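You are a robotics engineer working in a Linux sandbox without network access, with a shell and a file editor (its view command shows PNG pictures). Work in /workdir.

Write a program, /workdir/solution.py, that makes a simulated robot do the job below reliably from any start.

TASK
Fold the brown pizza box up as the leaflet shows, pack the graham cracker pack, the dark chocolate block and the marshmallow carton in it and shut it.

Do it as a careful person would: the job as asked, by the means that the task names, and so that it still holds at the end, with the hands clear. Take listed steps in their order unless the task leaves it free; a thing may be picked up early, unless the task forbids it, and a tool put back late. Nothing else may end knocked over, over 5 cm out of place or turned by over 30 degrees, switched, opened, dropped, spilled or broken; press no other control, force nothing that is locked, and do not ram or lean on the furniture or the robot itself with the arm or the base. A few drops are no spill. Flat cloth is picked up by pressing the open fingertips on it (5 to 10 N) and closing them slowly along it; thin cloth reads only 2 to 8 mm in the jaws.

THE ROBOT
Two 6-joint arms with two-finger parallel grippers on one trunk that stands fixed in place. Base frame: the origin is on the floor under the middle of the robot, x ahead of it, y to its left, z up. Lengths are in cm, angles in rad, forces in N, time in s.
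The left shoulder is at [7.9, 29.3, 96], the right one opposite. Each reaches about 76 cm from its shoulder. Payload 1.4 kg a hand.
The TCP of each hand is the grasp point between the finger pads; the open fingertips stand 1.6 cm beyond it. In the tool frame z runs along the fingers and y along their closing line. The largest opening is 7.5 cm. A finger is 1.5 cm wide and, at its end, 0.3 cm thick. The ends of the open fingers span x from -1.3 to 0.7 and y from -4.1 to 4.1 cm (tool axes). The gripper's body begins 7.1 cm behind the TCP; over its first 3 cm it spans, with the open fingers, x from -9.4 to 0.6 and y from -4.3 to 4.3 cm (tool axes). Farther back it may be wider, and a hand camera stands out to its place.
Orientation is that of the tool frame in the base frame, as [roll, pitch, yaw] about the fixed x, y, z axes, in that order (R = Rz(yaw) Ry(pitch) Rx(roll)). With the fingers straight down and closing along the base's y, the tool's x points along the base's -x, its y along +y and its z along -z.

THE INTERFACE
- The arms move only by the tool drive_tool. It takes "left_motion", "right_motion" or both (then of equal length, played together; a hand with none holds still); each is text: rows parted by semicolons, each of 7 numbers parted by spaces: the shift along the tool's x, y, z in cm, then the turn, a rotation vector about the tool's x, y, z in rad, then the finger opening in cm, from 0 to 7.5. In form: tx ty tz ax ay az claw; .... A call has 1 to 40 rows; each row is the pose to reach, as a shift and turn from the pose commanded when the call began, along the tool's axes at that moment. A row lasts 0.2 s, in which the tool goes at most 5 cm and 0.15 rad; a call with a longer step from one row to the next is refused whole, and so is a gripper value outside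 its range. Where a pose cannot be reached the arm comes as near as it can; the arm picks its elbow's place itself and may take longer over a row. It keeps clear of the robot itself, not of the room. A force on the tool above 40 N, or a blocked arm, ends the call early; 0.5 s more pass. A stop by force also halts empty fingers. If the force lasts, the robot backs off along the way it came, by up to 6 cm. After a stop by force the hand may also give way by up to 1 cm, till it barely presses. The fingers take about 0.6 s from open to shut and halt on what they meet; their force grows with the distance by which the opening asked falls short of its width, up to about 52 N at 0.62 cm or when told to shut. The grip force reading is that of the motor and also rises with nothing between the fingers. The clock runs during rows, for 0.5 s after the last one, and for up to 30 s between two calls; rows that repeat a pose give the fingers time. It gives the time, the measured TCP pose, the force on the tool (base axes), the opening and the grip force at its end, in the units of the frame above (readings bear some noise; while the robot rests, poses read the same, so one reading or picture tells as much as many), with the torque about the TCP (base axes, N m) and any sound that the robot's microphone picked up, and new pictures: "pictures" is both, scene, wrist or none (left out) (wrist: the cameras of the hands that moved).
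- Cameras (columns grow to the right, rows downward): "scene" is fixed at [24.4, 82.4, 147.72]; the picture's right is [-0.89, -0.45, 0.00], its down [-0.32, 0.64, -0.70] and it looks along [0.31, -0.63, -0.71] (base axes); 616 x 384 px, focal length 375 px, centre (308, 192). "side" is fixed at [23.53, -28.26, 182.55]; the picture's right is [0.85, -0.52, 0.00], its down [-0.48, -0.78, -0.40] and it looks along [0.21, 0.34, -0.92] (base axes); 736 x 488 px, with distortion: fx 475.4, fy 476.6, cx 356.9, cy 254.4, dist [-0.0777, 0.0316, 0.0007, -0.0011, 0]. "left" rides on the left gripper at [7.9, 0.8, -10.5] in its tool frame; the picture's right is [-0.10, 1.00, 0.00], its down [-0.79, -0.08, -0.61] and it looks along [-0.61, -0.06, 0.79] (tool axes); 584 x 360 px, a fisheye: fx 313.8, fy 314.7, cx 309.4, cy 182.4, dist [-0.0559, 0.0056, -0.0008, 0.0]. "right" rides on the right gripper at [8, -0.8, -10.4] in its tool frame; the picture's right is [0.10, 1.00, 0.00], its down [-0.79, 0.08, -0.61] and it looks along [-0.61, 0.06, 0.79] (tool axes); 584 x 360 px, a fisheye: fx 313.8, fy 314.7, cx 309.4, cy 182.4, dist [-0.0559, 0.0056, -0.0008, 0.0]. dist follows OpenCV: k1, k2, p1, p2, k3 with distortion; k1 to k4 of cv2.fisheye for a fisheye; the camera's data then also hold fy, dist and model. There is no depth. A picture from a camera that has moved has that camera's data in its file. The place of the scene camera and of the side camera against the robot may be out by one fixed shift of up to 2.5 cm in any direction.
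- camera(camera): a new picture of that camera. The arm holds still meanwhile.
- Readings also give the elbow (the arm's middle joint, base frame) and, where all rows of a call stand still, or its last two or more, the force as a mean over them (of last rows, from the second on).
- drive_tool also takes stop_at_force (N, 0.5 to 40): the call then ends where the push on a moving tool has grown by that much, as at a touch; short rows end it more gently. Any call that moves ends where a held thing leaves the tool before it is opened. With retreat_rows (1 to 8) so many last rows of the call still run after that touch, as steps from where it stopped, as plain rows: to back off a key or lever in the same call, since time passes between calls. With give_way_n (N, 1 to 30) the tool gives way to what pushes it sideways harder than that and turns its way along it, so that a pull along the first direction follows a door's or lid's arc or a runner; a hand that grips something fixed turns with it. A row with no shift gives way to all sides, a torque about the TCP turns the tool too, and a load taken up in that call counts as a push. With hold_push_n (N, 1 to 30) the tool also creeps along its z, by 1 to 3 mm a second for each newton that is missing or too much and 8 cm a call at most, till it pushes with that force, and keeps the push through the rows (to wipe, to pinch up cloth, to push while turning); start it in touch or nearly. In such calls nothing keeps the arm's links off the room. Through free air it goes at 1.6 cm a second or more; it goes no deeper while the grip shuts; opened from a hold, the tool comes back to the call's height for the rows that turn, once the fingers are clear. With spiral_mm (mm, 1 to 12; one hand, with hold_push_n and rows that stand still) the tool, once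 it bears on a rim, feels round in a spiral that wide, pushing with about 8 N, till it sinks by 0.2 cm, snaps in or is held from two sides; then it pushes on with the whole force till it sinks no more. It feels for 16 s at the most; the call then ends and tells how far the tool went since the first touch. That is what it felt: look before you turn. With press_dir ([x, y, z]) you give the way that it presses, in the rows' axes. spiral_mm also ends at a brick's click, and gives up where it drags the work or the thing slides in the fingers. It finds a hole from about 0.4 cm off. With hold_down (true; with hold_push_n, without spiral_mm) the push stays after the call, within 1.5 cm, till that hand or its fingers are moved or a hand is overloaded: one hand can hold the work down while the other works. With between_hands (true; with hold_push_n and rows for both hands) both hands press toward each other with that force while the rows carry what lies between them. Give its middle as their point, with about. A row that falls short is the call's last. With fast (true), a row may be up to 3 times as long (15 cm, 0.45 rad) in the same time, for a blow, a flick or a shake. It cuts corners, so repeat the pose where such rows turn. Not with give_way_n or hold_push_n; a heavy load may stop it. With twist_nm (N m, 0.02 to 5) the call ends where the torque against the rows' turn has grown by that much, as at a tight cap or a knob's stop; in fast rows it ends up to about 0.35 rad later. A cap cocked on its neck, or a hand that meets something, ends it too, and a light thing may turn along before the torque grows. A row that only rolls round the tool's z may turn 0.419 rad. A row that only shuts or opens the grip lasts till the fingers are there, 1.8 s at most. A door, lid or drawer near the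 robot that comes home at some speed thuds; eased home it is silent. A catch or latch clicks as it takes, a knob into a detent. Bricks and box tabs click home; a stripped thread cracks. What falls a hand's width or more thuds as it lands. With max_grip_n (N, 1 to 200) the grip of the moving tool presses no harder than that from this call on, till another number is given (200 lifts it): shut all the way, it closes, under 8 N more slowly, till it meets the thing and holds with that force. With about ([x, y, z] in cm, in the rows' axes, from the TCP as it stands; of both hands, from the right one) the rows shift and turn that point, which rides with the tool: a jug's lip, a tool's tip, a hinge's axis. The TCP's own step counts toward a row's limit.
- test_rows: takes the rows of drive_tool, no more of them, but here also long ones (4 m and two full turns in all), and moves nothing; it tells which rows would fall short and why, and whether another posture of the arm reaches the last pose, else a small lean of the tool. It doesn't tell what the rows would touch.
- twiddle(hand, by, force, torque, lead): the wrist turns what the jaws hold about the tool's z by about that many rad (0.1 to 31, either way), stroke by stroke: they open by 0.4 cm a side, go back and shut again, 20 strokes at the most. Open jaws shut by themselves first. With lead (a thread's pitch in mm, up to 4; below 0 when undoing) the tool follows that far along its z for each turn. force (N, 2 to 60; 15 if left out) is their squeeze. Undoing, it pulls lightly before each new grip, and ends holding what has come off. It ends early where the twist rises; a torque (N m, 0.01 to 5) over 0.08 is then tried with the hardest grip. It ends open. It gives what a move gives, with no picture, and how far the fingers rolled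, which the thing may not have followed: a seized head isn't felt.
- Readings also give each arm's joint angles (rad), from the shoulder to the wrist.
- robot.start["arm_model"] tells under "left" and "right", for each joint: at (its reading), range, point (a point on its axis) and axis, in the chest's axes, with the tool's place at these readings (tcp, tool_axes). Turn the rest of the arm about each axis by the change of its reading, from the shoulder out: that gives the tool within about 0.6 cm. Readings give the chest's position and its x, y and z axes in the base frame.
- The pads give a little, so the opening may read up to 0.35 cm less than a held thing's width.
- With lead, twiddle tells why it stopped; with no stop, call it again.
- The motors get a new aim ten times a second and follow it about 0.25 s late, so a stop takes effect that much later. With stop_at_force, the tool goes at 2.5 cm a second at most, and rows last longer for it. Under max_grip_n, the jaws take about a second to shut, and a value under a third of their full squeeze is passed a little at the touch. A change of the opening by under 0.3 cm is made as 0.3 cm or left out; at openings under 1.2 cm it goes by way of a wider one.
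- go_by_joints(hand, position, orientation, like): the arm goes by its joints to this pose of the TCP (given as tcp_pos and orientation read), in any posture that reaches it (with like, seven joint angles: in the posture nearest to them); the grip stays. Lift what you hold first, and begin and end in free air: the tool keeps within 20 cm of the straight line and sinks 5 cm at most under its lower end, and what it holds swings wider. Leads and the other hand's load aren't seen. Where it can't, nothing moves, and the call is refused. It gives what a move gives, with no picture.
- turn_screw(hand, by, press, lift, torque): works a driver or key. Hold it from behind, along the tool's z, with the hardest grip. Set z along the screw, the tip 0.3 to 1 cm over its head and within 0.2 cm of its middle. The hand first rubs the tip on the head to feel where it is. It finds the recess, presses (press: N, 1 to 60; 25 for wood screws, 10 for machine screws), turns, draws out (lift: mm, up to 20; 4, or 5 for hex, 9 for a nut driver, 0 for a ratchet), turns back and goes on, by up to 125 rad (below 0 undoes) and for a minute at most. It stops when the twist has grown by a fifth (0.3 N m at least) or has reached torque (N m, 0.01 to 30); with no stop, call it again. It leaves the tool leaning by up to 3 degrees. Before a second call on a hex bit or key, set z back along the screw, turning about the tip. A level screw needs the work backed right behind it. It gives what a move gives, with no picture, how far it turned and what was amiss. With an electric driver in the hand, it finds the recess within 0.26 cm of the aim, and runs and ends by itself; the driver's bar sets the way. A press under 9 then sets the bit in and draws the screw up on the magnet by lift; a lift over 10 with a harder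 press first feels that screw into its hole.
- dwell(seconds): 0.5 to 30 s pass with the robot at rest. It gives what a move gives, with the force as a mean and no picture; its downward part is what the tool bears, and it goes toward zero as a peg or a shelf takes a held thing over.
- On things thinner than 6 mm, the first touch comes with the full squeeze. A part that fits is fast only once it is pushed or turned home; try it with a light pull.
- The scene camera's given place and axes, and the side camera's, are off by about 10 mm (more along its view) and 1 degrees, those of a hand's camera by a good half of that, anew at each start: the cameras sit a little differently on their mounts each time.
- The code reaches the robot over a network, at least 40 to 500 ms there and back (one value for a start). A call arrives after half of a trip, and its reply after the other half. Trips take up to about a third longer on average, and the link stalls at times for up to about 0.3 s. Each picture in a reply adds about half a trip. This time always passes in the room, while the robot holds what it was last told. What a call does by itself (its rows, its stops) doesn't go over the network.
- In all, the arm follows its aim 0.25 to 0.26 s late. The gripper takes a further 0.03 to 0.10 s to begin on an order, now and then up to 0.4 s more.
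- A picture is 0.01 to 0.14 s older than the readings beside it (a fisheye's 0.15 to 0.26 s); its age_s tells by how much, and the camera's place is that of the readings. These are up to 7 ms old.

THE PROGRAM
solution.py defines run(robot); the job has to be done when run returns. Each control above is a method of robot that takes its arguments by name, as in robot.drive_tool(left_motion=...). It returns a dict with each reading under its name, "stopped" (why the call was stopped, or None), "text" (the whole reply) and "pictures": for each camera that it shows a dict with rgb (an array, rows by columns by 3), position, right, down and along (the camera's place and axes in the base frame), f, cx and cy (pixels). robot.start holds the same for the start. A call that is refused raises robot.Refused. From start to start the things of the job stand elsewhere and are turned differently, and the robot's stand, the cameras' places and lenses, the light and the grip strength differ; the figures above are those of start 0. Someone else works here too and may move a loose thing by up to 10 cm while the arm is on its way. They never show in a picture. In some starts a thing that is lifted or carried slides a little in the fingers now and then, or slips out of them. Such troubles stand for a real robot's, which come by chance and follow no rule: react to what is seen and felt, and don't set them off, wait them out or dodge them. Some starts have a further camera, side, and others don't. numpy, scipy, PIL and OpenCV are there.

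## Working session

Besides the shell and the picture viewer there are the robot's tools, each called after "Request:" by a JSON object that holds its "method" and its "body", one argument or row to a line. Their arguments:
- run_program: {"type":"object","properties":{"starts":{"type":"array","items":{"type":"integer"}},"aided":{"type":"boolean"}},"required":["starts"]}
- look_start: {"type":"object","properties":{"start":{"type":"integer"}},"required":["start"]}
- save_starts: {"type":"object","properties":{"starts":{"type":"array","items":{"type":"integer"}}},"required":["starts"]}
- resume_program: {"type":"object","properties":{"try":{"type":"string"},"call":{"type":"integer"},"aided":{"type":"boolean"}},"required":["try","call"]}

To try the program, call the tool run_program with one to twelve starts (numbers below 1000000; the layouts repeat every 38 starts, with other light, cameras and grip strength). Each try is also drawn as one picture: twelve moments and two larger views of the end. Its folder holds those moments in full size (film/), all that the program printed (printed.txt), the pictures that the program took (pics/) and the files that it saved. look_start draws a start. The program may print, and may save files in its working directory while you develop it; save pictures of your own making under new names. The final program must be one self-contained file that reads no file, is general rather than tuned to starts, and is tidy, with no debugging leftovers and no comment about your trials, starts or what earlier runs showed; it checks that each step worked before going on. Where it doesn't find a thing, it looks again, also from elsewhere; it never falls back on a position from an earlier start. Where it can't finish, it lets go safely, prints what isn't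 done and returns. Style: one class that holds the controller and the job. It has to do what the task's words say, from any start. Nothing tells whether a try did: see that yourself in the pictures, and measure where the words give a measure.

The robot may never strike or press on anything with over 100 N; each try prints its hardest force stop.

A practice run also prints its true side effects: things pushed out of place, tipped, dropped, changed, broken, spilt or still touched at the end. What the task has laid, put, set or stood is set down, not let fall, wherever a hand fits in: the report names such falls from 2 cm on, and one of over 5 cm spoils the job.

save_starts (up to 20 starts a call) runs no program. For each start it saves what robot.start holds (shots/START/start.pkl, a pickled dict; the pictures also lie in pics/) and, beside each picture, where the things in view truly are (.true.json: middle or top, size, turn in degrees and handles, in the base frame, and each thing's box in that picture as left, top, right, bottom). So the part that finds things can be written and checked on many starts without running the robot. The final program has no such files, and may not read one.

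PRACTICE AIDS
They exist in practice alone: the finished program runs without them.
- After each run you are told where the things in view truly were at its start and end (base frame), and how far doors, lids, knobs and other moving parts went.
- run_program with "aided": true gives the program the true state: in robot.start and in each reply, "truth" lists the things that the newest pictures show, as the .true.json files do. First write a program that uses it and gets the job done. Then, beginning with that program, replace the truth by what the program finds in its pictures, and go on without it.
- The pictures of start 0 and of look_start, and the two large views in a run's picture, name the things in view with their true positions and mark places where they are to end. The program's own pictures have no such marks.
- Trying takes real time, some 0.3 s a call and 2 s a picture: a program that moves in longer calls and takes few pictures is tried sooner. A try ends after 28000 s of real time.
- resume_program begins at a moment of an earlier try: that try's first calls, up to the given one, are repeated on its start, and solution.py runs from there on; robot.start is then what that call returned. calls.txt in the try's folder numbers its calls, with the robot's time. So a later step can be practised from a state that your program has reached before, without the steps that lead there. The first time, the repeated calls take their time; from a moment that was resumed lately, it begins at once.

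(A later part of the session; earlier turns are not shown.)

```bash
cd /workdir; cat src/a_head.py src/b_view.py
```

```text
"""Folds a pizza box from its flat blank, packs three snacks in it and shuts it.

Lengths are in cm, forces in N, creases in degrees. The box's frame has its origin on the table under the
middle of the base, y toward the lid, x toward the far side and z up.
"""
import re
from contextlib import suppress
from itertools import combinations, product

import cv2
import numpy as np
from scipy.spatial import ConvexHull
from scipy.spatial.transform import Rotation

# ---------------------------------------------------------------- the robot

HANDS = ('left', 'right')
OTHER = {'left': 'right', 'right': 'left'}
SIGN = {'left': -1, 'right': 1}
CHEST = np.array([6., 0, 96])
UPPER, FORE, WRIST, FLANGE = 26.4, (24.5, 6.0), 7.4, (4.4, 0.0, 16.63)
LOW = np.array([-2.58, -1.54, 0.035, -1.536, 0.035, -2.06])
HIGH = np.array([3.02, 2.06, 3.05, 1.536, 3.107, 2.06])
STIFF = np.array([80., 80, 80, 10, 10, 10])
FLEX = .1
MOST_LAG, MOST_TWIST = 11., .32
TOOL = np.array([[0., 0, 1], [0, 1, 0], [-1, 0, 0]])
TIP = np.array([-.05, 0, 1.6])
X, Y, Z = np.eye(3)
DOWN = np.diag([1., -1, -1])


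def turn(axis, angle):
    """Rotation matrices about a coordinate axis."""
    c, s = np.cos(angle), np.sin(angle)
    i, j = (axis + 1) % 3, (axis + 2) % 3
    R = np.zeros(np.shape(angle) + (3, 3))
    R[..., axis, axis] = 1
    R[..., i, i], R[..., j, j], R[..., j, i], R[..., i, j] = c, c, s, -s
    return R


def rotation(vector):
    vector = np.array(vector, float)
    return Rotation.from_rotvec(vector.reshape(-1, 3)).as_matrix().reshape(vector.shape + (3,))


def rotvec(R):
    return Rotation.from_matrix(np.reshape(R, (-1, 3, 3))).as_rotvec().reshape(np.shape(R)[:-1])


def apply(R, v):
    return (R @ np.asarray(v, float)[..., None])[..., 0]


def length(v):
    return np.linalg.norm(v, axis=-1)


def unit(v):
    return v / (length(v)[..., None] + 1e-12)


def grid(*values):
    """All combinations of the values, one flat array for each."""
    return [a.ravel().astype(float) for a in np.meshgrid(*values, indexing='ij')]


def leaning(lean, toward, camera):
    """Axes of a hand that points down, its camera at one bearing, and is then leaned toward another."""
    lean, toward, camera = np.radians(np.broadcast_arrays(lean, toward, camera))
    return turn(2, toward) @ turn(1, lean) @ turn(2, camera - toward) @ DOWN


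def chain(hand, q):
    """TCP, tool axes, and each joint's origin and axis."""
    s = SIGN[hand]
    R0 = turn(2, s * q[..., 0])
    R1 = R0 @ turn(1, q[..., 1])
    R2 = R1 @ turn(1, q[..., 2] - np.pi / 2)
    R3 = R2 @ turn(1, q[..., 3])
    R = R3 @ turn(2, s * (np.pi / 2 - q[..., 4])) @ turn(0, s * q[..., 5]) @ TOOL
    shoulder = CHEST - 30 * s * Y + 2 * R0[..., 0]
    elbow = shoulder + UPPER * R1[..., 2]
    wrist = elbow + FORE[0] * R2[..., 0] + FORE[1] * R2[..., 2]
    flange = wrist + WRIST * R3[..., 0]
    origins = np.stack([shoulder - 2 * R0[..., 0], shoulder, elbow, wrist, flange, flange], -2)
    axes = np.stack([s * R0[..., 2], R0[..., 1], R0[..., 1], R0[..., 1], -s * R3[..., 2], s * R[..., 2]], -2)
    return flange + apply(R, FLANGE), R, origins, axes


def inverse(hand, p, R):
    """Joint angles of a pose; beyond the reach, the elbow's angle falls far below its range."""
    s = SIGN[hand]
    w = p - apply(R, FLANGE) - CHEST + 30 * s * Y
    swing = np.arctan2(w[..., 1], w[..., 0])
    M = turn(2, -swing) @ R @ TOOL.T
    pitch = np.arctan2(-M[..., 2, 0], M[..., 0, 0])
    yaw = np.arcsin(np.clip(M[..., 1, 0], -1, 1))
    roll = np.arctan2(-M[..., 1, 2], M[..., 1, 1])
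    out = np.hypot(w[..., 0], w[..., 1]) - 2 - WRIST * np.cos(pitch)
    up = w[..., 2] + WRIST * np.sin(pitch)
    fore = np.hypot(*FORE)
    c = (out ** 2 + up ** 2 - UPPER ** 2 - fore ** 2) / (2 * UPPER * fore)
    bend = np.arccos(np.clip(c, -1, 1))
    shoulder = np.arctan2(out, up) - np.arctan2(fore * np.sin(bend), UPPER + fore * np.cos(bend))
    elbow = bend + np.arctan2(FORE[1], FORE[0])
    wrist = pitch - shoulder - elbow + np.pi / 2
    return np.stack([s * swing, shoulder, np.where(c < 1, elbow, -c), wrist, np.pi / 2 - s * yaw, s * roll], -1)


def slack(q):
    """How far the joints are from their ends; a nearly straight elbow counts as an end."""
    return np.minimum(np.minimum(q - LOW, HIGH - q).min(-1), .5 * (q[..., 2] - .45))


def finger_section(depth):
    """Least x, greatest x and thickness of a finger, so far behind its tip."""
    return -.8 - .78 * depth, .7 + 0 * depth, np.minimum(.3 + .23 * depth, 1.4)


def finger_balls():
    balls = []
    for depth, count in ((.3, 2), (1.2, 3), (2.4, 3), (3.8, 3), (5.4, 4), (7.2, 4)):
        low, high, thick = finger_section(depth)
        r = thick / 2 + .1
        balls += [(x, side * thick / 2, 1.6 - depth, r) for x in np.linspace(low + r, high - r, count) for side in (-1, 1)]
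    return np.array(balls)


FINGERS = finger_balls()
PALM = np.array([(x, y, -9, 2.1) for x in (-7.4, -4.4, -1.4) for y in (-2.4, 2.4)] + [(-8.6, y, -6.4, 1.2) for y in (-4.6, 4.6)]
                + [(-4.4, 0, -13, 3.3), (3.5, 0, -12, 1.3), (8.7, 0, -12, 2.2)])
# balls round the links: how many joints lie before the link, the place in its frame, the radius
LINKS = np.array([(2, 0, 0, 13.2, 4.6), (2, 0, 0, 19.8, 4.6), (2, 0, -.5, 26.4, 5.2)] + [(3, x, 0, z, 4.1) for x, z in ((6, 4), (12, 6), (19, 5.6), (25, 6))]
                 + [(4, 1.8, 0, 1, 4.5), (4, 5, 0, 7.3, 3.3), (4, 8.5, 0, 7.3, 3.4), (4, 7.4, 0, 2.5, 3.2), (4, 7.4, 0, -1, 3.4)])
RADII = np.r_[FINGERS[:, 3], PALM[:, 3], LINKS[:, 4]]
IS_FINGER = np.arange(len(RADII)) < len(FINGERS)
IS_ROOT = np.flatnonzero(FINGERS[:, 2] < -3)
LANDMARKS = [0, len(FINGERS) + len(PALM) - 1, len(RADII) - 1]
# the costs of a plan
EASY, COLLIDING, HOPELESS = 6, 20, 40


def arm_balls(hand, q, gap):
    """Middles of the balls, with RADII, that wrap the fingers, the hand and the arm."""
    p, R, origins, _ = chain(hand, q)
    joint = LINKS[:, 0].astype(int) - 1
    pitches = (np.cumsum(q[..., 1:4], -1) - [0, np.pi / 2, np.pi / 2])[..., joint - 1]
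    links = origins[..., joint, :] + apply(turn(1, pitches), LINKS[:, 1:4]) @ turn(2, -SIGN[hand] * q[..., 0])
    spread = np.r_[np.sign(FINGERS[:, 1]), np.zeros(len(PALM))][:, None] * Y / 2
    local = np.r_[FINGERS, PALM][:, :3] + np.asarray(gap, float)[..., None, None] * spread
    return np.concatenate([p[..., None, :] + local @ np.swapaxes(R, -1, -2), links], -2)


def distance_to_block(points, block):
    middle, R, half = block
    d = np.abs((points - middle) @ R) - half
    return length(np.maximum(d, 0)) + np.minimum(d.max(-1), 0)


def clear_of_trunk(balls):
    """Free space between the robot's body and a hand and forearm, less what they should keep."""
    blocks = ((0, 0, 82), (16.5, 45, 5.5)), ((-6, 0, 100), (8, 13, 60)), ((6, 30, 92), (8, 7, 7)), ((6, -30, 92), (8, 7, 7))
    outer = np.r_[:len(RADII) - len(LINKS), -7:0]
    return np.min([(distance_to_block(balls[..., outer, :], (middle, np.eye(3), half)) - RADII[outer]).min(-1) for middle, half in blocks], 0) - .3


# ---------------------------------------------------------------- the blank

CARD = .3


def mirrored(outline, x=1, y=1):
    return (np.array(outline) * [x, y])[::x * y]


def rectangle(half_width, start, end):
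    return np.array([(-half_width, start), (half_width, start), (half_width, end), (-half_width, end)])


SIDE = [(8.65, -8.82), (14.15, -8.82), (14.15, 8.82), (8.65, 8.82)]
EAR = [(8.95, 8.82), (14.0, 8.82), (14.0, 12.9), (13.1, 14.7), (8.95, 14.7)]
WING = [(8.17, 15.3), (9.3, 15.75), (10.9, 17.1), (12.2, 18.9), (12.95, 20.6), (12.95, 29.7), (8.17, 31.4)]
# name: parent, the way from its crease to its free edge, the crease's place along that way, outline; all lying flat
PANELS = {
    'base': (None, Y, 0, rectangle(8.65, -9.15, 9.15)),
    'near side': ('base', -X, 8.65, mirrored(SIDE, x=-1)),
    'far side': ('base', X, 8.65, mirrored(SIDE)),
    'near front ear': ('near side', -Y, 8.82, mirrored(EAR, -1, -1)),
    'far front ear': ('far side', -Y, 8.82, mirrored(EAR, y=-1)),
    'near back ear': ('near side', Y, 8.82, mirrored(EAR, x=-1)),
    'far back ear': ('far side', Y, 8.82, mirrored(EAR)),
    'front wall': ('base', -Y, 9.15, rectangle(8.75, -14.66, -9.15)),
    'wall top': ('front wall', -Y, 14.66, rectangle(8.3, -15.34, -14.66)),
    'inner wall': ('wall top', -Y, 15.34, rectangle(8.25, -20.8, -15.34)),
    'back wall': ('base', Y, 9.16, rectangle(8.75, 9.16, 14.67)),
    'lid': ('back wall', Y, 14.67, rectangle(8.3, 14.67, 32)),
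    'near wing': ('lid', -X, 8.17, mirrored(WING, x=-1)),
    'far wing': ('lid', X, 8.17, mirrored(WING)),
    'lid flap': ('lid', Y, 32, np.array([(-7.7, 32), (7.7, 32), (6.6, 36.8), (-6.6, 36.8)]))}


def panel_frames(folds):
    """For each panel, R and t that take a point of its middle plane, as it lay flat, to the box's frame."""
    frames = {}
    for name, (parent, out, crease, _) in PANELS.items():
        if parent is None:
            frames[name] = np.eye(3), CARD / 2 * Z
            continue
        R = turn(int(out[0] != 0), (out[1] - out[0]) * np.radians(folds[name]))
        Rp, tp = frames[parent]
        frames[name] = Rp @ R, tp + Rp @ (crease * (out - R @ out))
    return frames


def width_of(name):
    _, out, crease, outline = PANELS[name]
    return (outline @ out[:2]).max() - crease


def hinge_of(name, place=0.):
    """A point on a flap's crease in the flat blank, so far from the middle of its free edge."""
    _, out, crease, outline = PANELS[name]
    along = np.cross(Z, out)
    edge = outline[outline @ out[:2] > crease + width_of(name) - .01]
    return crease * out + np.multiply.outer(edge.mean(0) @ along[:2] + place, along) + CARD / 2 * Z


def pinching(name, states, point, bearing, finger):
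    """Fingertip places and axes, for each state (second axis), of hands (first axis) that pinch a panel.

    The fingertips are at a point of the flat blank and come from a bearing in its plane.
    """
    R, t = map(np.array, zip(*(panel_frames(folds)[name] for folds in states)))
    flat = turn(2, np.radians(bearing)) @ turn(1, np.pi / 2) @ turn(2, finger * np.pi / 2) @ DOWN
    return apply(R, np.asarray(point, float)[..., None, :]) + t, R @ flat[..., None, :, :]


def outside(outline, points):
    """How far points lie outside a convex outline; below zero within it."""
    along = np.roll(outline, -1, 0) - outline
    normals = unit(np.c_[along[:, 1], -along[:, 0]])
    return (points[..., :2] @ normals.T - (outline * normals).sum(1)).max(-1)


def finger_rims(gap, finger, depth):
    """Points on the long edges of both fingers, or of the one on that side, from the middle of the tip."""
    low, high, thick = finger_section(depth)
    return np.concatenate([np.c_[x, side * (gap / 2 + y), 1.6 - depth] for x in (low, high) for y in (0 * thick, thick)
                           for side in ((finger,) if finger else (-1, 1))]) - TIP - finger * gap / 2 * Y


def just_touching(name, folds, tip, R, gap, away, finger=0):
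    """Shifts fingertips along `away` to where the fingers (both, or the one on that side) just touch a panel."""
    rims = finger_rims(gap, finger, np.arange(0, 6, .12))
    Rp, tp = panel_frames(folds)[name]
    shifts = np.arange(4, -2, -.05)
    points = (tip + rims @ R.T + shifts[:, None, None] * away - tp) @ Rp
    hit = ((np.abs(points[..., 2]) < CARD / 2 + .03) & (outside(PANELS[name][3], points) < 0)).any(1)
    return tip + away * (shifts[hit.argmax()] if hit.any() else 0)


LID = 'back wall', 'lid', 'lid flap'
FRONT = 'front wall', 'wall top', 'inner wall'
LID_OVER = 97, 23, -30
LIFT_GAP, EAR_GAP, HOOK_GAP = 5., 4., 1.6
# how much farther fingertips go than the thing that they drag
SLIP = 1.2
# how far from its edge the inner finger stands while a flap is squeezed, how far the hand then rolls, and the places along the flap
SQUEEZES = {'near side': (6.7, 28, (0, -4, 4)), 'far side': (6.7, 28, (0, -4, 4)), 'inner wall': (5.6, 34, (-2, 2)), 'lid flap': (6, 30, (0, -3, 3))}
# where the blank is held down while a side is lifted, while it is creased and while the front is folded, each with a cost
LIFT_HOLDS = {'near side': [(3, 0, 0), (6, 0, .3), (4, 3, .5), (4, -3, .5)], 'far side': [(-1, 0, 0), (-3, 0, .2), (-2, -4, .5), (-2, 4, .5)]}
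CREASE_HOLDS = [(0, -13, 0), (0, 13, 0), (0, 18, .2), (0, -18, .2)]
FRONT_HOLDS = [(0, 3, 0), (-3, 3, .1), (3, 3, .1), (0, 5, .5)]


def pad(gap, finger):
    """The middle of the inner edge of one fingertip, in the tool's frame."""
    return TIP + (np.asarray(finger) * gap / 2)[..., None] * Y


def straddling(out, skew, roll, pitch, finger):
    """Axes of a hand with one finger on the side `out`: turned about the vertical, leaned outward, then toward its camera."""
    bearing = np.arctan2(out[1], out[0]) + np.radians(skew) + finger * np.pi / 2
    return turn(2, bearing) @ turn(0, finger * np.radians(roll)) @ turn(1, np.radians(pitch)) @ DOWN


def lowest(R, gap=0, finger=0):
    """How far the lowest corner of the shut fingertips, or of one finger, lies under their middle."""
    return -(finger_rims(gap, finger, np.zeros(1)) @ R[2]).min()


def poor_catch(R, out):
    """A cost for a finger's pad that would ride over a flat edge, or hang over it, rather than catch it."""
    rims = np.array([(x, 0, -depth) for depth in (0, 4.) for x in finger_section(depth)[:2]]) @ np.swapaxes(R, -1, -2)
    lead, height = -(rims @ out), rims[..., 2]
    low = height[:, :2].argmin(1)
    rows = np.arange(len(R))
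    lead, height = lead - lead[rows, low][:, None], height - height[rows, low][:, None]
    blunt = np.where(height[rows, 1 - low] > .08, lead[rows, 1 - low] - .3 * height[rows, 1 - low], 0)
    overhang = (lead[:, 2:] / np.maximum(height[:, 2:], .1)).max(1)
    return (10 * np.maximum(blunt, 0)) ** 2 + (np.maximum(overhang, 0) / .2) ** 2


def overhang(R, way):
    """How far a finger's long edges lean that way, for each cm of height."""
    edges = np.array([(0, 0, -1), (-.78, 0, -1)]) @ np.swapaxes(R, -1, -2)
    return (edges @ way / np.maximum(edges[..., 2], .1)).max(-1)


# places of the box at which both hands work well, and the place for snacks that lie in their way
STATION, PACKING_STATION, STORE = (41, 8, 0), (43, 7, .1), (43, -31, 0)
# in the order of packing: half sizes; the middle's y in the box as it passes the rim, as it lands and at the end
SNACKS = {'dark chocolate block': (np.array([5.5, 1.9, .85]), (-3.7, -3.9, -3.9)),
          'marshmallow carton': (np.array([6, 1.9, 1.3]), (1.6, 1.6, -.7)),
          'graham cracker pack': (np.array([6.25, 2.7, 1.1]), (4.6, 5.5, 4.8))}


# ---------------------------------------------------------------- pictures

LEAFLET_SLOPE, LEAFLET_HALF = 1.1, np.array([21, 9.7, 13.3])
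# the flat, convex plates of each thing: outlines and half thickness
PLATES = {'box': ([outline for *_, outline in PANELS.values()], CARD / 2), 'leaflet': ([rectangle(21, 0, 29.7)], .1),
          **{name: ([rectangle(half[0], -half[1], half[1])], half[2]) for name, (half, _) in SNACKS.items()}}
# hues in degrees and least saturation
COLOURS = {'box': (-8, 16, .25), 'dark chocolate block': (65, 140, .15), 'marshmallow carton': (-75, -14, .15), 'graham cracker pack': (15, 45, .45)}
# the mix of red, green and blue that falls at a thing's edge, but not at a shadow's
TINTS = {'dark chocolate block': (-.9, 1.6, -.7), 'marshmallow carton': (1, -1.2, .3), **dict.fromkeys(('box', 'leaflet', 'graham cracker pack'), (1, 0, -.8))}
# everything that is estimated from pictures, and how well it is known at first
ARM_ERRORS = [.05] * 6 + [1] * 3 + [.02] * 3 + [.7] * 3 + [.02] * 3
UNKNOWNS = {'left': ARM_ERRORS, 'right': ARM_ERRORS, 'scene': [2] * 3 + [.02] * 3, 'side': [2] * 3 + [.02] * 3, 'shake': [.06] * 3 + [.003] * 3, 'table': [3],
            **dict.fromkeys(PLATES, [0] * 3), **dict.fromkeys(PANELS, [0])}
SLOTS = {name: np.arange(end - len(errors), end) for (name, errors), end in zip(UNKNOWNS.items(), np.cumsum([*map(len, UNKNOWNS.values())]))}


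def rim_samples(outlines, step=.6):
    """Evenly spaced points round plates: the plate's number, the point and the way out."""
    samples = []
    for number, outline in enumerate(outlines):
        for a, b in zip(outline, np.roll(outline, -1, 0)):
            count, along = int(length(b - a) / step), unit(b - a)
            samples += [(number, (*(a + t * (b - a)), 0), (along[1], -along[0], 0)) for t in (np.arange(count) + .5) / max(count, 1)]
    return [np.array(column) for column in zip(*samples)]


RIMS = {thing: rim_samples(outlines) for thing, (outlines, _) in PLATES.items()}


def pose_of(picture):
    """A camera's place and axes as its picture tells them."""
    return np.array(picture['position']), Rotation.from_matrix(np.array([picture[axis] for axis in ('right', 'down', 'along')]).T).as_matrix()


def pixels(picture, points):
    """Where points of a camera's frame appear; those behind it land far outside."""
    x, y, z = np.moveaxis(points, -1, 0)
    k, r = picture.get('dist', [0] * 5), np.hypot(x, y) + 1e-9
    angle = np.arctan2(r, z)
    if picture.get('model') == 'fisheye':
        scale = angle * np.polyval([*k[3::-1], 1], angle ** 2) / r
        u, v = x * scale, y * scale
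    else:
        u, v = x / r * np.tan(np.minimum(angle, 1)), y / r * np.tan(np.minimum(angle, 1))
        square = u * u + v * v
        scale = np.polyval([k[4], k[1], k[0], 1], square)
        u, v = u * scale + 2 * k[2] * u * v + k[3] * (square + 2 * u * u), v * scale + k[2] * (square + 2 * v * v) + 2 * k[3] * u * v
    return np.stack([picture['cx'] + picture['f'] * u, picture['cy'] + picture.get('fy', picture['f']) * v], -1)


def sample(image, uv):
    """An image's values at the nearest pixels, zero beyond its border."""
    u, v = np.moveaxis(np.rint(uv).astype(int), -1, 0)
    return image[v.clip(0, image.shape[0] - 1), u.clip(0, image.shape[1] - 1)] * ((u >= 0) & (u < image.shape[1]) & (v >= 0) & (v < image.shape[0]))


def colour_maps(rgb):
    """Sorts a picture's pixels by colour. For each thing: 1 where it has that colour, -1 on what may lie round it, else 0."""
    smooth = cv2.GaussianBlur(rgb.astype(np.float32), (0, 0), .8)
    red, green, blue = np.moveaxis(np.log(smooth + 6), -1, 0)
    red = np.where(smooth[..., 0] > 246, np.maximum(red, green + .58 * np.minimum(green - blue, .4)), red)
    warm, lush, light = red - blue, green - (red + blue) / 2, smooth.mean(-1)
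    bluish = (warm < -.06) & (np.abs(lush - .06) < .09) & (light > 45)
    if bluish.mean() > .04:
        warm, lush = warm - np.clip(np.median(warm[bluish]) + .26, -.15, .15), lush - np.median(lush[bluish]) + .06
    table = (warm < -.11) & (np.abs(lush - .055) < .085) & (light > 22)
    hue, saturation = np.degrees(np.arctan2(lush, warm)), np.hypot(lush, warm)
    maps = {thing: (hue > low) & (hue < high) & (saturation > least) & (light > 18) & ~table for thing, (low, high, least) in COLOURS.items()}
    maps['leaflet'] = (saturation < .22) & (warm > -.05) & (light > 110)
    card = maps['box'] = maps['box'] & ~maps['graham cracker pack']
    maps = {thing: np.float32(own) - (table | card & (light < 180) if thing in SNACKS else table) for thing, own in maps.items()}
    steps = np.minimum(1, cv2.morphologyEx(np.log(light + 6), cv2.MORPH_GRADIENT, np.ones((3, 3))) / .22)
    return {**maps, 'table': table, 'smooth': smooth, 'edges': steps * cv2.dilate(np.uint8(card), np.ones((3, 3)))}


def find_edges(picture, thing, uv, normals, widths):
    """How far along each normal a thing's colour gives way to the table's; nan where it does not within the width."""
    steps = np.arange(-widths.max() - 5, widths.max() + 5.1, .5)
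    spots = (uv[:, None] + steps[:, None] * normals[:, None]).astype(np.float32)
    profiles = cv2.remap(picture['smooth'], spots, None, cv2.INTER_LINEAR)
    own, k = sample(picture[thing], spots), np.arange(10, len(steps) - 10)
    inner = (own[:, k - 5] > 0) | (own[:, k - 8] > 0) if thing in COLOURS else own[:, k - 7] > 0
    valid = inner & (own[:, k - 7] >= 0) & (own[:, k + 6] < 0) & (own[:, k + 10] < 0) & (np.abs(steps[k]) <= widths[:, None])
    tint = profiles @ np.float32(TINTS[thing])
    fall = (tint[:, k - 2] - tint[:, k + 2]) * valid
    best, rows = fall.argmax(1).clip(1, len(k) - 2), np.arange(len(uv))
    before, peak, after = (fall[rows, best + i] for i in (-1, 0, 1))
    offsets = steps[k][best] + .25 * np.clip((before - after) / np.minimum(before - 2 * peak + after, -1e-6), -1, 1)
    return np.where((peak > 3) & (before > 0) & (after > 0), offsets, np.nan)


def find_fingertip(image, guess, reach=40):
    """The top of the dark finger that rises into a window round a pixel."""
    u, v = np.rint(guess).astype(int)
    window = cv2.resize(image[v - reach:v + reach + 14, u - reach:u + reach], None, fx=4, fy=4, interpolation=cv2.INTER_CUBIC)
    _, dark = cv2.threshold(np.uint8(45 * np.log(window.clip(0, 255) + 20)), 0, 1, cv2.THRESH_OTSU + cv2.THRESH_BINARY_INV)
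    count, labels, stats, _ = cv2.connectedComponentsWithStats(dark)
    rising = [k for k in range(1, count) if stats[k, 1] + stats[k, 3] == len(window) and 4 < stats[k, 1] < len(window) - 40]
    if not rising:
        return np.full(2, np.nan)
    finger = labels == max(rising, key=lambda k: stats[k, 4])
    top = np.argmax(finger.sum(1) >= 8)
    return (np.array([np.flatnonzero(finger[top + 6]).mean(), top]) + .5) / 4 - .5 + [u - reach, v - reach]
```

```bash
cd /workdir; cat src/c_rig.py
```

```text
class BoxJob:
    """Moves the arms, keeps track of the box and the things round it, and does the job."""

    def __init__(self, robot):
        self.robot = robot
        self.readings = dict(robot.start)
        self.chance = np.random.default_rng(0)
        self.state = np.zeros(sum(map(len, SLOTS.values())))
        self.spread = np.diag(np.concatenate([*UNKNOWNS.values()]) ** 2.)
        self.state[SLOTS['table']] = CHEST[2] - 22
        self.top = rectangle(80, 17, 110)[::-1, ::-1]
        self.cameras = {camera: self.develop(camera, picture) for camera, picture in robot.start['pictures'].items() if camera not in HANDS}
        self.fixed, self.mounts = list(self.cameras), {}
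        for hand in HANDS:
            (p, R), (position, axes) = self.read_pose(hand), pose_of(robot.start['pictures'][hand])
            self.mounts[hand] = (position - p) @ R, R.T @ axes
        self.found, self.packed, self.finished, self.locked = set(), set(), set(), {}
        self.parked, self.aim, self.busy, self.tried, self.doubted = {}, {}, set(), [], np.zeros(3)
        self.gap = {hand: min(7.5, self.readings[hand + '_finger_gap']) for hand in HANDS}

    # ------------------------------------------------------------ frames and readings

    @property
    def box(self):
        return self.value('box')

    @property
    def table(self):
        return self.value('table')[0]

    @property
    def folds(self):
        return {name: self.state[SLOTS[name][0]] for name in PANELS}

    @property
    def things(self):
        """Blocks round the leaflet and the snacks that have been found."""
        halves = {name: SNACKS[name][0] if name in SNACKS else LEAFLET_HALF for name in self.found}
        return {name: (np.r_[self.value(name)[:2], self.table + half[2] + CARD * (name in self.packed)], turn(2, self.value(name)[2]), half) for name, half in halves.items()}

    def call(self, control, **arguments):
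        try:
            reply = getattr(self.robot, control)(**arguments)
        except self.robot.Refused as refusal:
            raise RuntimeError(f'{control} was refused: {refusal}')
        self.readings.update(reply)
        if self.folds['front wall'] > 25 and any(line.startswith('heard') and 'click' in line for line in reply['text'].splitlines()):
            self.locked = {'front wall': 90, 'wall top': 84, 'inner wall': 96, 'near front ear': 90, 'far front ear': 90}
            for name, angle in self.locked.items():
                self.assume(name, angle)
        return reply

    def joints(self, hand):
        return np.delete(self.readings[hand + '_joint angles'], 2)

    def bent(self, hand, q):
        """The joints' readings, with what the gears give under the load behind the motors."""
        return q - FLEX * (inverse(hand, *self.aim[hand]) - q) if hand in self.aim else q

    def read_pose(self, hand):
        R = Rotation.from_euler('xyz', self.readings[hand + '_orientation']).as_matrix()
        return np.array(self.readings[hand + '_tcp_pos']), R

    def box_frame(self):
        return np.r_[self.box[:2], self.table], turn(2, self.box[2])

    def off_table(self, points):
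        """A cost for pressing at points of the box's frame that lie near the table's edge; without end beyond it."""
        origin, Rb = self.box_frame()
        inside = -outside(self.top, origin + points @ Rb.T)
        return np.where(inside > 0, 3 * np.maximum(0, 2.5 - inside) ** 2, np.inf)

    def mounting(self, hand):
        """R and t from the frame in which an arm is read to the room."""
        errors = self.value(hand)
        R = rotation(errors[9:12])
        return R, CHEST - R @ CHEST + errors[6:9]

    def tip(self, hand, at=TIP):
        """Where a point of the hand truly is, and the hand's axes, in the box's frame."""
        p, R = chain(hand, self.bent(hand, self.joints(hand)) + self.value(hand)[:6])[:2]
        (Rm, tm), (origin, Rb) = self.mounting(hand), self.box_frame()
        return (Rm @ (p + R @ at) + tm - origin) @ Rb, Rb.T @ Rm @ R

    def joints_for(self, hand, tips, R, at=TIP):
        """The readings with which a point of the hand is at these places of the box's frame."""
        (Rm, tm), (origin, Rb) = self.mounting(hand), self.box_frame()
        p = ((tips - apply(R, at)) @ Rb.T + origin - tm) @ Rm
        return inverse(hand, p, Rm.T @ Rb @ R) - self.value(hand)[:6]

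    def yielding(self, hand, q, force, at=TIP):
        """How far the soft joints give way while a point of the hand pushes with a force."""
        p, R, origins, axes = chain(hand, q)
        levers = np.cross(axes, (p + apply(R, at))[..., None, :] - origins) / 100
        return apply(levers, apply(self.box_frame()[1], force)) * (1 + FLEX) / STIFF

    @staticmethod
    def bearable(hand, q, lead):
        """The share of a lead of the command over the joints that does not count as a blocked arm."""
        (p, R), (aim, axes) = chain(hand, q)[:2], chain(hand, q + lead)[:2]
        return 1 / np.maximum(1, np.maximum(length(aim - p) / MOST_LAG, length(axes - R).max(-1) / MOST_TWIST))

    def leading(self, hand, q, lead):
        return q + lead * self.bearable(hand, q, lead)[..., None]

    # ------------------------------------------------------------ planning

    def balls(self, hand, q, gap):
        Rm, tm = self.mounting(hand)
        return (arm_balls(hand, q + self.value(hand)[:6], gap) @ Rm.T + tm).astype(np.float32)

    def panel_blocks(self, folds, above=.6):
        origin, Rb = self.box_frame()
        blocks = {}
        for name, (R, t) in panel_frames(folds).items():
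            low, high = PANELS[name][3].min(0), PANELS[name][3].max(0)
            middle = R @ np.r_[(low + high) / 2, 0] + t
            if middle[2] > above:
                blocks[name] = origin + Rb @ middle, Rb @ R, np.r_[high - low, CARD] / 2
        return blocks

    def room(self, balls, folds=None, touching=()):
        """Free space around an arm, less what it should keep; the fingers may touch the table and what is named."""
        above = balls[..., 2] - RADII - self.table - .5
        least = np.minimum(above[..., ~IS_FINGER].min(-1), 2 * above[..., IS_ROOT].min(-1))
        least = np.minimum(least, clear_of_trunk(balls))
        for name, block in {**self.things, **self.panel_blocks(folds or self.folds)}.items():
            free = distance_to_block(balls, block) - RADII - np.where(IS_FINGER, -.5, .5)
            least = np.minimum(least, (free[..., ~IS_FINGER] if name in touching else free).min(-1))
        return least

    @staticmethod
    def apart(a, b):
        """Free space between the balls of two arms, less what they should keep."""
        squares = (a * a).sum(-1)[..., :, None] + (b * b).sum(-1)[..., None, :] - 2 * a @ np.swapaxes(b, -1, -2)
        keep = np.float32(RADII + np.repeat([.4, 1, 2.4], [len(FINGERS), len(PALM), len(LINKS)]))
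        return (np.sqrt(np.maximum(squares, 0)) - (keep[:, None] + keep)).min((-1, -2))

    def postures(self, hand, tips, R, gap, cost=0., states=(None,), touching=(), force=(0, 0, 0), at=TIP, best=250, stepwise=False, firm=25):
        """Ranks unlike ways to hold the hand (first axis) on a path (second axis); gives their numbers, costs and balls.

        The hand keeps clear of the box in all the states, or stepwise in the one for each place of the path.
        `firm` is the cost of a posture in which the soft joints cannot bring up the force.
        """
        q = self.joints_for(hand, np.asarray(tips, float), R if R.ndim == 4 else R[:, None], at)
        lead = self.yielding(hand, q, force, at)
        share = self.bearable(hand, q, lead)
        aim = q + lead * share[..., None]
        margin = np.minimum(slack(q), slack(aim)).min(1)
        cost = cost + sum(2.5 * (length(q[:, 0] - old) < .3) for which, old in self.tried if which == hand)
        cost = cost + firm * (1 - share.min(1)) ** 2 + 4 * np.maximum(0, 1 - margin / .2) ** 2 + np.where(margin < .03, np.inf, 0)
        kept = np.argsort(cost)[:1200]
        kept = kept[cost[kept] < HOPELESS]
        if not len(kept):
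            return kept, cost[kept], np.zeros((0, q.shape[1], len(RADII), 3))
        balls = self.balls(hand, q[kept], gap)
        free = np.min([self.room(balls[:, k:k + 1] if stepwise else balls, folds, touching).min(1) for k, folds in enumerate(states)], 0)
        if np.any(force):
            free = np.minimum(free, clear_of_trunk(arm_balls(hand, aim[kept], gap)).min(1))
        cost = cost[kept] + self.tightness(free, 2)
        order = np.argsort(cost)
        kinds = (balls[order][:, [0, -1]][:, :, LANDMARKS] // 3).reshape(len(order), -1)
        order = order[np.sort(np.unique(kinds, axis=0, return_index=True)[1])][:best]
        return kept[order], cost[order], balls[order]

    @staticmethod
    def tightness(free, ample):
        return 4 * np.maximum(0, 1 - free / ample) ** 2 + np.where(free < 0, COLLIDING, 0)

    def best_pair(self, first, second):
        """The cheapest two postures in which each arm goes its path clear of the other, that stands at its path's end."""
        best, (numbers, costs, others) = (HOPELESS, None, None), second
        for number, cost, balls in zip(*first):
            totals, free = cost + costs, np.full(len(costs), 3.)
            for mine, theirs in [(k, -1) for k in range(len(balls))[::-1]] + [(-1, k) for k in range(others.shape[1] - 1)]:
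                left = totals + self.tightness(free, 3) < best[0]
                free[left] = np.minimum(free[left], self.apart(balls[mine], others[left, theirs]))
            totals += self.tightness(free, 3)
            if totals.min(initial=np.inf) < best[0]:
                best = totals.min(), number, numbers[totals.argmin()]
        return best

    @staticmethod
    def cheapest(options):
        return min(options, key=lambda option: option[0], default=(np.inf,))

    def route(self, hand, goal, gap):
        """Joint angles that lead through free air to the goal, or None."""
        start, other = self.joints(hand), OTHER[hand]
        still = self.balls(other, self.joints(other), self.gap[other])

        def free(q):
            balls = self.balls(hand, q, gap)
            return np.minimum(np.minimum(self.room(balls), self.apart(balls, still)), balls[..., 0, 2] - self.table - 1)

        def line(a, b):
            return np.linspace(a, b, 2 + int(np.abs(b - a).max() / .06))[1:]

        def passes(path):
            near = np.minimum(ends[0] + 4 * length(path - start), ends[1] + 4 * length(path - goal))
            return (free(path) > np.minimum(2, near) - .3).all()

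        ends = free(np.array([start, goal]))
        if ends[1] < -.5:
            return None
        if passes(line(start, goal)):
            return line(start, goal)
        for spread in (.15, .3, .6):
            vias = start + self.chance.random((300, 1)) * (goal - start) + self.chance.normal(0, spread, (300, 6))
            vias = vias[(slack(vias) > .05) & (free(vias) > 3)]
            for via in vias[np.argsort(length(vias - start) + length(vias - goal))][:60]:
                path = np.r_[line(start, via), line(via, goal)]
                if passes(path):
                    return path
        return None

    # ------------------------------------------------------------ moving

    def take_bearing(self, hand):
        """Makes the pose that the arm is commanded to known, by commanding one."""
        p, R = self.read_pose(hand)
        self.call('go_by_joints', hand=hand, position=[float(v) for v in p + .5 * Z], like=self.readings[hand + '_joint angles'],
                  orientation=self.readings[hand + '_orientation'])
        self.aim[hand] = p + .5 * Z, R

    def drive(self, hand, q, gaps, speed, **options):
        """Commands the poses of these joint angles, one after the other, at about `speed` cm a row."""
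        self.follow(hand, zip(*chain(hand, q)[:2], np.broadcast_to(gaps, len(q))), speed, **options)

    def follow(self, hand, poses, speed, **options):
        """Commands places, axes and openings. Card that slides out from between open fingers stops the arms, but is no trouble."""
        (p0, R0), gap0, rows = self.aim.get(hand) or self.read_pose(hand), self.gap[hand] or self.readings[hand + '_finger_gap'], []
        for p, R, gap in poses:
            swing = rotvec(R0.T @ R)
            count = int(max(length(p - p0) / speed, length(swing) / min(.14, speed / 15), min(4, abs(gap - gap0) / speed / 1.5))) + 1
            rows += [(p0 + t * (p - p0), R0 @ rotation(t * swing), gap and gap0 + t * (gap - gap0)) for t in np.arange(1, count + 1) / count]
            p0, R0, gap0 = p, R, gap
        for first in range(0, len(rows), 40):
            part, aims, other = rows[first:first + 40], dict(self.aim), OTHER[hand]
            p0, R0 = self.aim.pop(hand, None) or self.read_pose(hand)
            text = '; '.join(' '.join(f'{v:.4f}' for v in (*(p - p0) @ R0, *rotvec(R0.T @ R), gap)) for p, R, gap in part)
            reply = self.call('drive_tool', **{hand + '_motion': text}, **options)
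            self.gap[hand] = part[-1][2]
            if reply['stopped']:
                self.aim.clear()
                slid = re.search(r'row (\d+).*left the tool', reply['stopped'])
                rest = rows[first + int(slid[1]) - 1:] if slid else []
                if rest and rest[0][2]:
                    if other in self.busy and other in aims:
                        self.take_bearing(other)
                        self.follow(other, [(*aims[other], self.gap[other])], 1.5)
                    self.take_bearing(hand)
                    self.gap[hand] = rest[0][2]
                    return self.follow(hand, rest, speed, **options)
            if reply['stopped'] or 'out of reach' in reply['text']:
                raise RuntimeError(f'the {hand} arm stopped: {reply["stopped"] or "out of reach"}')
            if hand in aims:
                self.aim[hand] = part[-1][:2]

    def move(self, hand, tips, R, gap, force=(0, 0, 0), at=TIP, speed=3., **options):
        """Takes a point of the hand through places of the box's frame, pushing there with a force."""
        q = self.joints_for(hand, np.atleast_2d(np.array(tips, float)), R, at)
        if slack(q).min() < -.05:
            raise RuntimeError(f'the {hand} arm cannot reach')
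        self.drive(hand, np.clip(self.leading(hand, q, self.yielding(hand, q, force, at)), LOW, HIGH), gap, speed, **options)

    def pinch(self, hand, tips, R, gaps=0, force=(0, 0, 0), finger=0):
        """Shuts the fingers on card, by way of these openings of the finger on that side, and feels if it is there."""
        gaps = np.broadcast_to(gaps, len(tips))
        self.move(hand, tips, R, gaps * (gaps > 1), force, pad(gaps, finger), 1, max_grip_n=45)
        if self.readings[hand + '_finger_gap'] < .08:
            raise RuntimeError(f'the {hand} fingers have missed the card')

    def shove(self, hand, tips, R, gap, at, forces, frames, limits, speed=.8):
        """Pushes through places one at a time, learning from each miss what more force it takes, in turning frames."""
        learnt = np.zeros(3)
        for tip, axes, force, frame, limit in zip(tips, np.broadcast_to(R, (len(tips), 3, 3)), forces, frames, np.array(limits)):
            for _ in range(3):
                learnt = np.clip(learnt, -limit, limit)
                self.move(hand, tip, axes, gap, force + frame @ learnt, at, speed)
                give = self.yielding(hand, self.joints(hand), np.eye(3), at)
                miss = tip - self.tip(hand, at)[0]
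                learnt = learnt + .8 * np.linalg.solve(100 / (1 + FLEX) * (give * STIFF) @ give.T, miss) @ frame
                if miss @ frame[:, 2] < 1.2:
                    break
        return force + frame @ np.clip(learnt, -limit, limit)

    def travel(self, hand, goal, gap):
        """Goes through free air, empty-handed, to these joint angles; the other arm makes way if it has to."""
        if hand not in self.aim or length(self.aim[hand][0] - self.read_pose(hand)[0]) > 3:
            self.take_bearing(hand)
        path = self.route(hand, goal, max(gap, self.gap[hand]))
        if path is None and OTHER[hand] not in self.busy:
            self.busy.add(hand)
            self.park(OTHER[hand])
            self.busy.discard(hand)
            path = self.route(hand, goal, max(gap, self.gap[hand]))
        if path is None:
            raise RuntimeError(f'no free way for the {hand} arm')
        self.drive(hand, np.r_[path[(len(path) - 1) % 2::2], [goal]], gap, 4.8, max_grip_n=200)

    def choose_parking(self):
        """For each arm, the resting posture that hides the least of the table from the fixed cameras."""
        swing, shoulder = grid((-.5, -.8, -1.1, -1.4), (-.1, -.45, -.8))
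        q = np.c_[swing, shoulder, 1.7 - .5 * shoulder, np.tile([1.3, 1.57, -.45], (len(swing), 1))]
        spots = np.transpose(grid(range(24, 66, 4), range(-36, 52, 4), self.table))
        for hand in HANDS:
            balls = self.balls(hand, q, 7.5)
            cost = 9 * (self.room(balls) < 1) - .03 * (swing + shoulder)
            for camera in self.fixed:
                eye = self.cameras[camera]['pose'][0]
                cost += (length(np.cross(balls[:, :, None] - eye, unit(spots - eye))) < RADII[:, None]).any(1).mean(1)
            self.parked[hand] = q[cost.argmin()]

    def park(self, *hands):
        for hand in hands:
            if length(self.joints(hand) - self.parked[hand]) > .2:
                self.travel(hand, self.parked[hand], self.gap[hand])

    def glance(self, hand, thing):
        """Tells if a thing still lies where it did, as far as a hand's camera sees it; a doubt is not raised twice."""
        self.assume(thing, doubt=(.3, .3, .012) if thing == 'box' else (.8, .8, .1))
        if self.fit(self.picture(hand), thing) >= 0 or self.busy or length(self.value(thing) - self.doubted) < 2.5:
            return True
        self.doubted = self.value(thing)
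        return False

    def hover(self, hand, tip, R, gap, at=TIP, thing='box'):
        """Goes to a place over the work, and checks from there that it still lies where it did."""
        self.travel(hand, self.joints_for(hand, np.array(tip, float), R, at), gap)
        if not self.glance(hand, thing):
            raise RuntimeError(f'the {thing} is not where it was')
        self.tried.append((hand, self.joints(hand)))

    def touch(self, hand, tip, R, gap, at=TIP):
        """Sets the fingertips down gently on a place."""
        self.move(hand, tip + Z, R, gap, at=at)
        self.move(hand, tip - .4 * Z, R, gap, at=at, speed=.6)

    def withdraw(self, hand, height=9):
        """Lifts a hand off the work, slantwise if the other arm is in the way."""
        (tip, R), other = self.tip(hand), OTHER[hand]
        ways = np.c_[(*grid((0, -3, 3, -6, 6), (0, -3, 3, -6, 6)), np.full(25, max(height - tip[2], 2)))]
        q = self.joints_for(hand, tip + Z + np.multiply.outer([.3, .6, 1], ways - Z), R)
        balls = self.balls(hand, q, self.gap[hand])
        free = np.minimum(self.apart(balls, self.balls(other, self.joints(other), self.gap[other])), self.room(balls) + 1)
        way = ways[(np.minimum(np.minimum(free, 20 * slack(q)), 2).min(0) - .05 * length(ways)).argmax()]
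        self.move(hand, [tip + .8 * Z, tip + way], R, self.gap[hand])
        self.busy.discard(hand)

    def release(self):
        """Sets down and lets go of whatever the hands hold, and lifts them clear."""
        self.call('dwell', seconds=.5)
        for hand in sorted(HANDS, key=lambda hand: hand in self.busy):
            (tip, R), width = self.tip(hand), self.readings[hand + '_finger_gap']
            if tip[2] > 26 or length(self.joints(hand) - self.parked[hand]) < .2:
                continue
            if not self.gap[hand] and width > 3:
                with suppress(RuntimeError):
                    self.move(hand, np.r_[tip[:2], .8], R, 0, speed=1, stop_at_force=10)
            with suppress(RuntimeError):
                self.drive(hand, self.joints(hand)[None], 7.5 if self.gap[hand] else np.clip(width + 1.5, 4.5, 7.5) * (width > .08), .5)
            with suppress(RuntimeError):
                self.withdraw(hand, tip[2] + 8)
        self.busy.clear()
```

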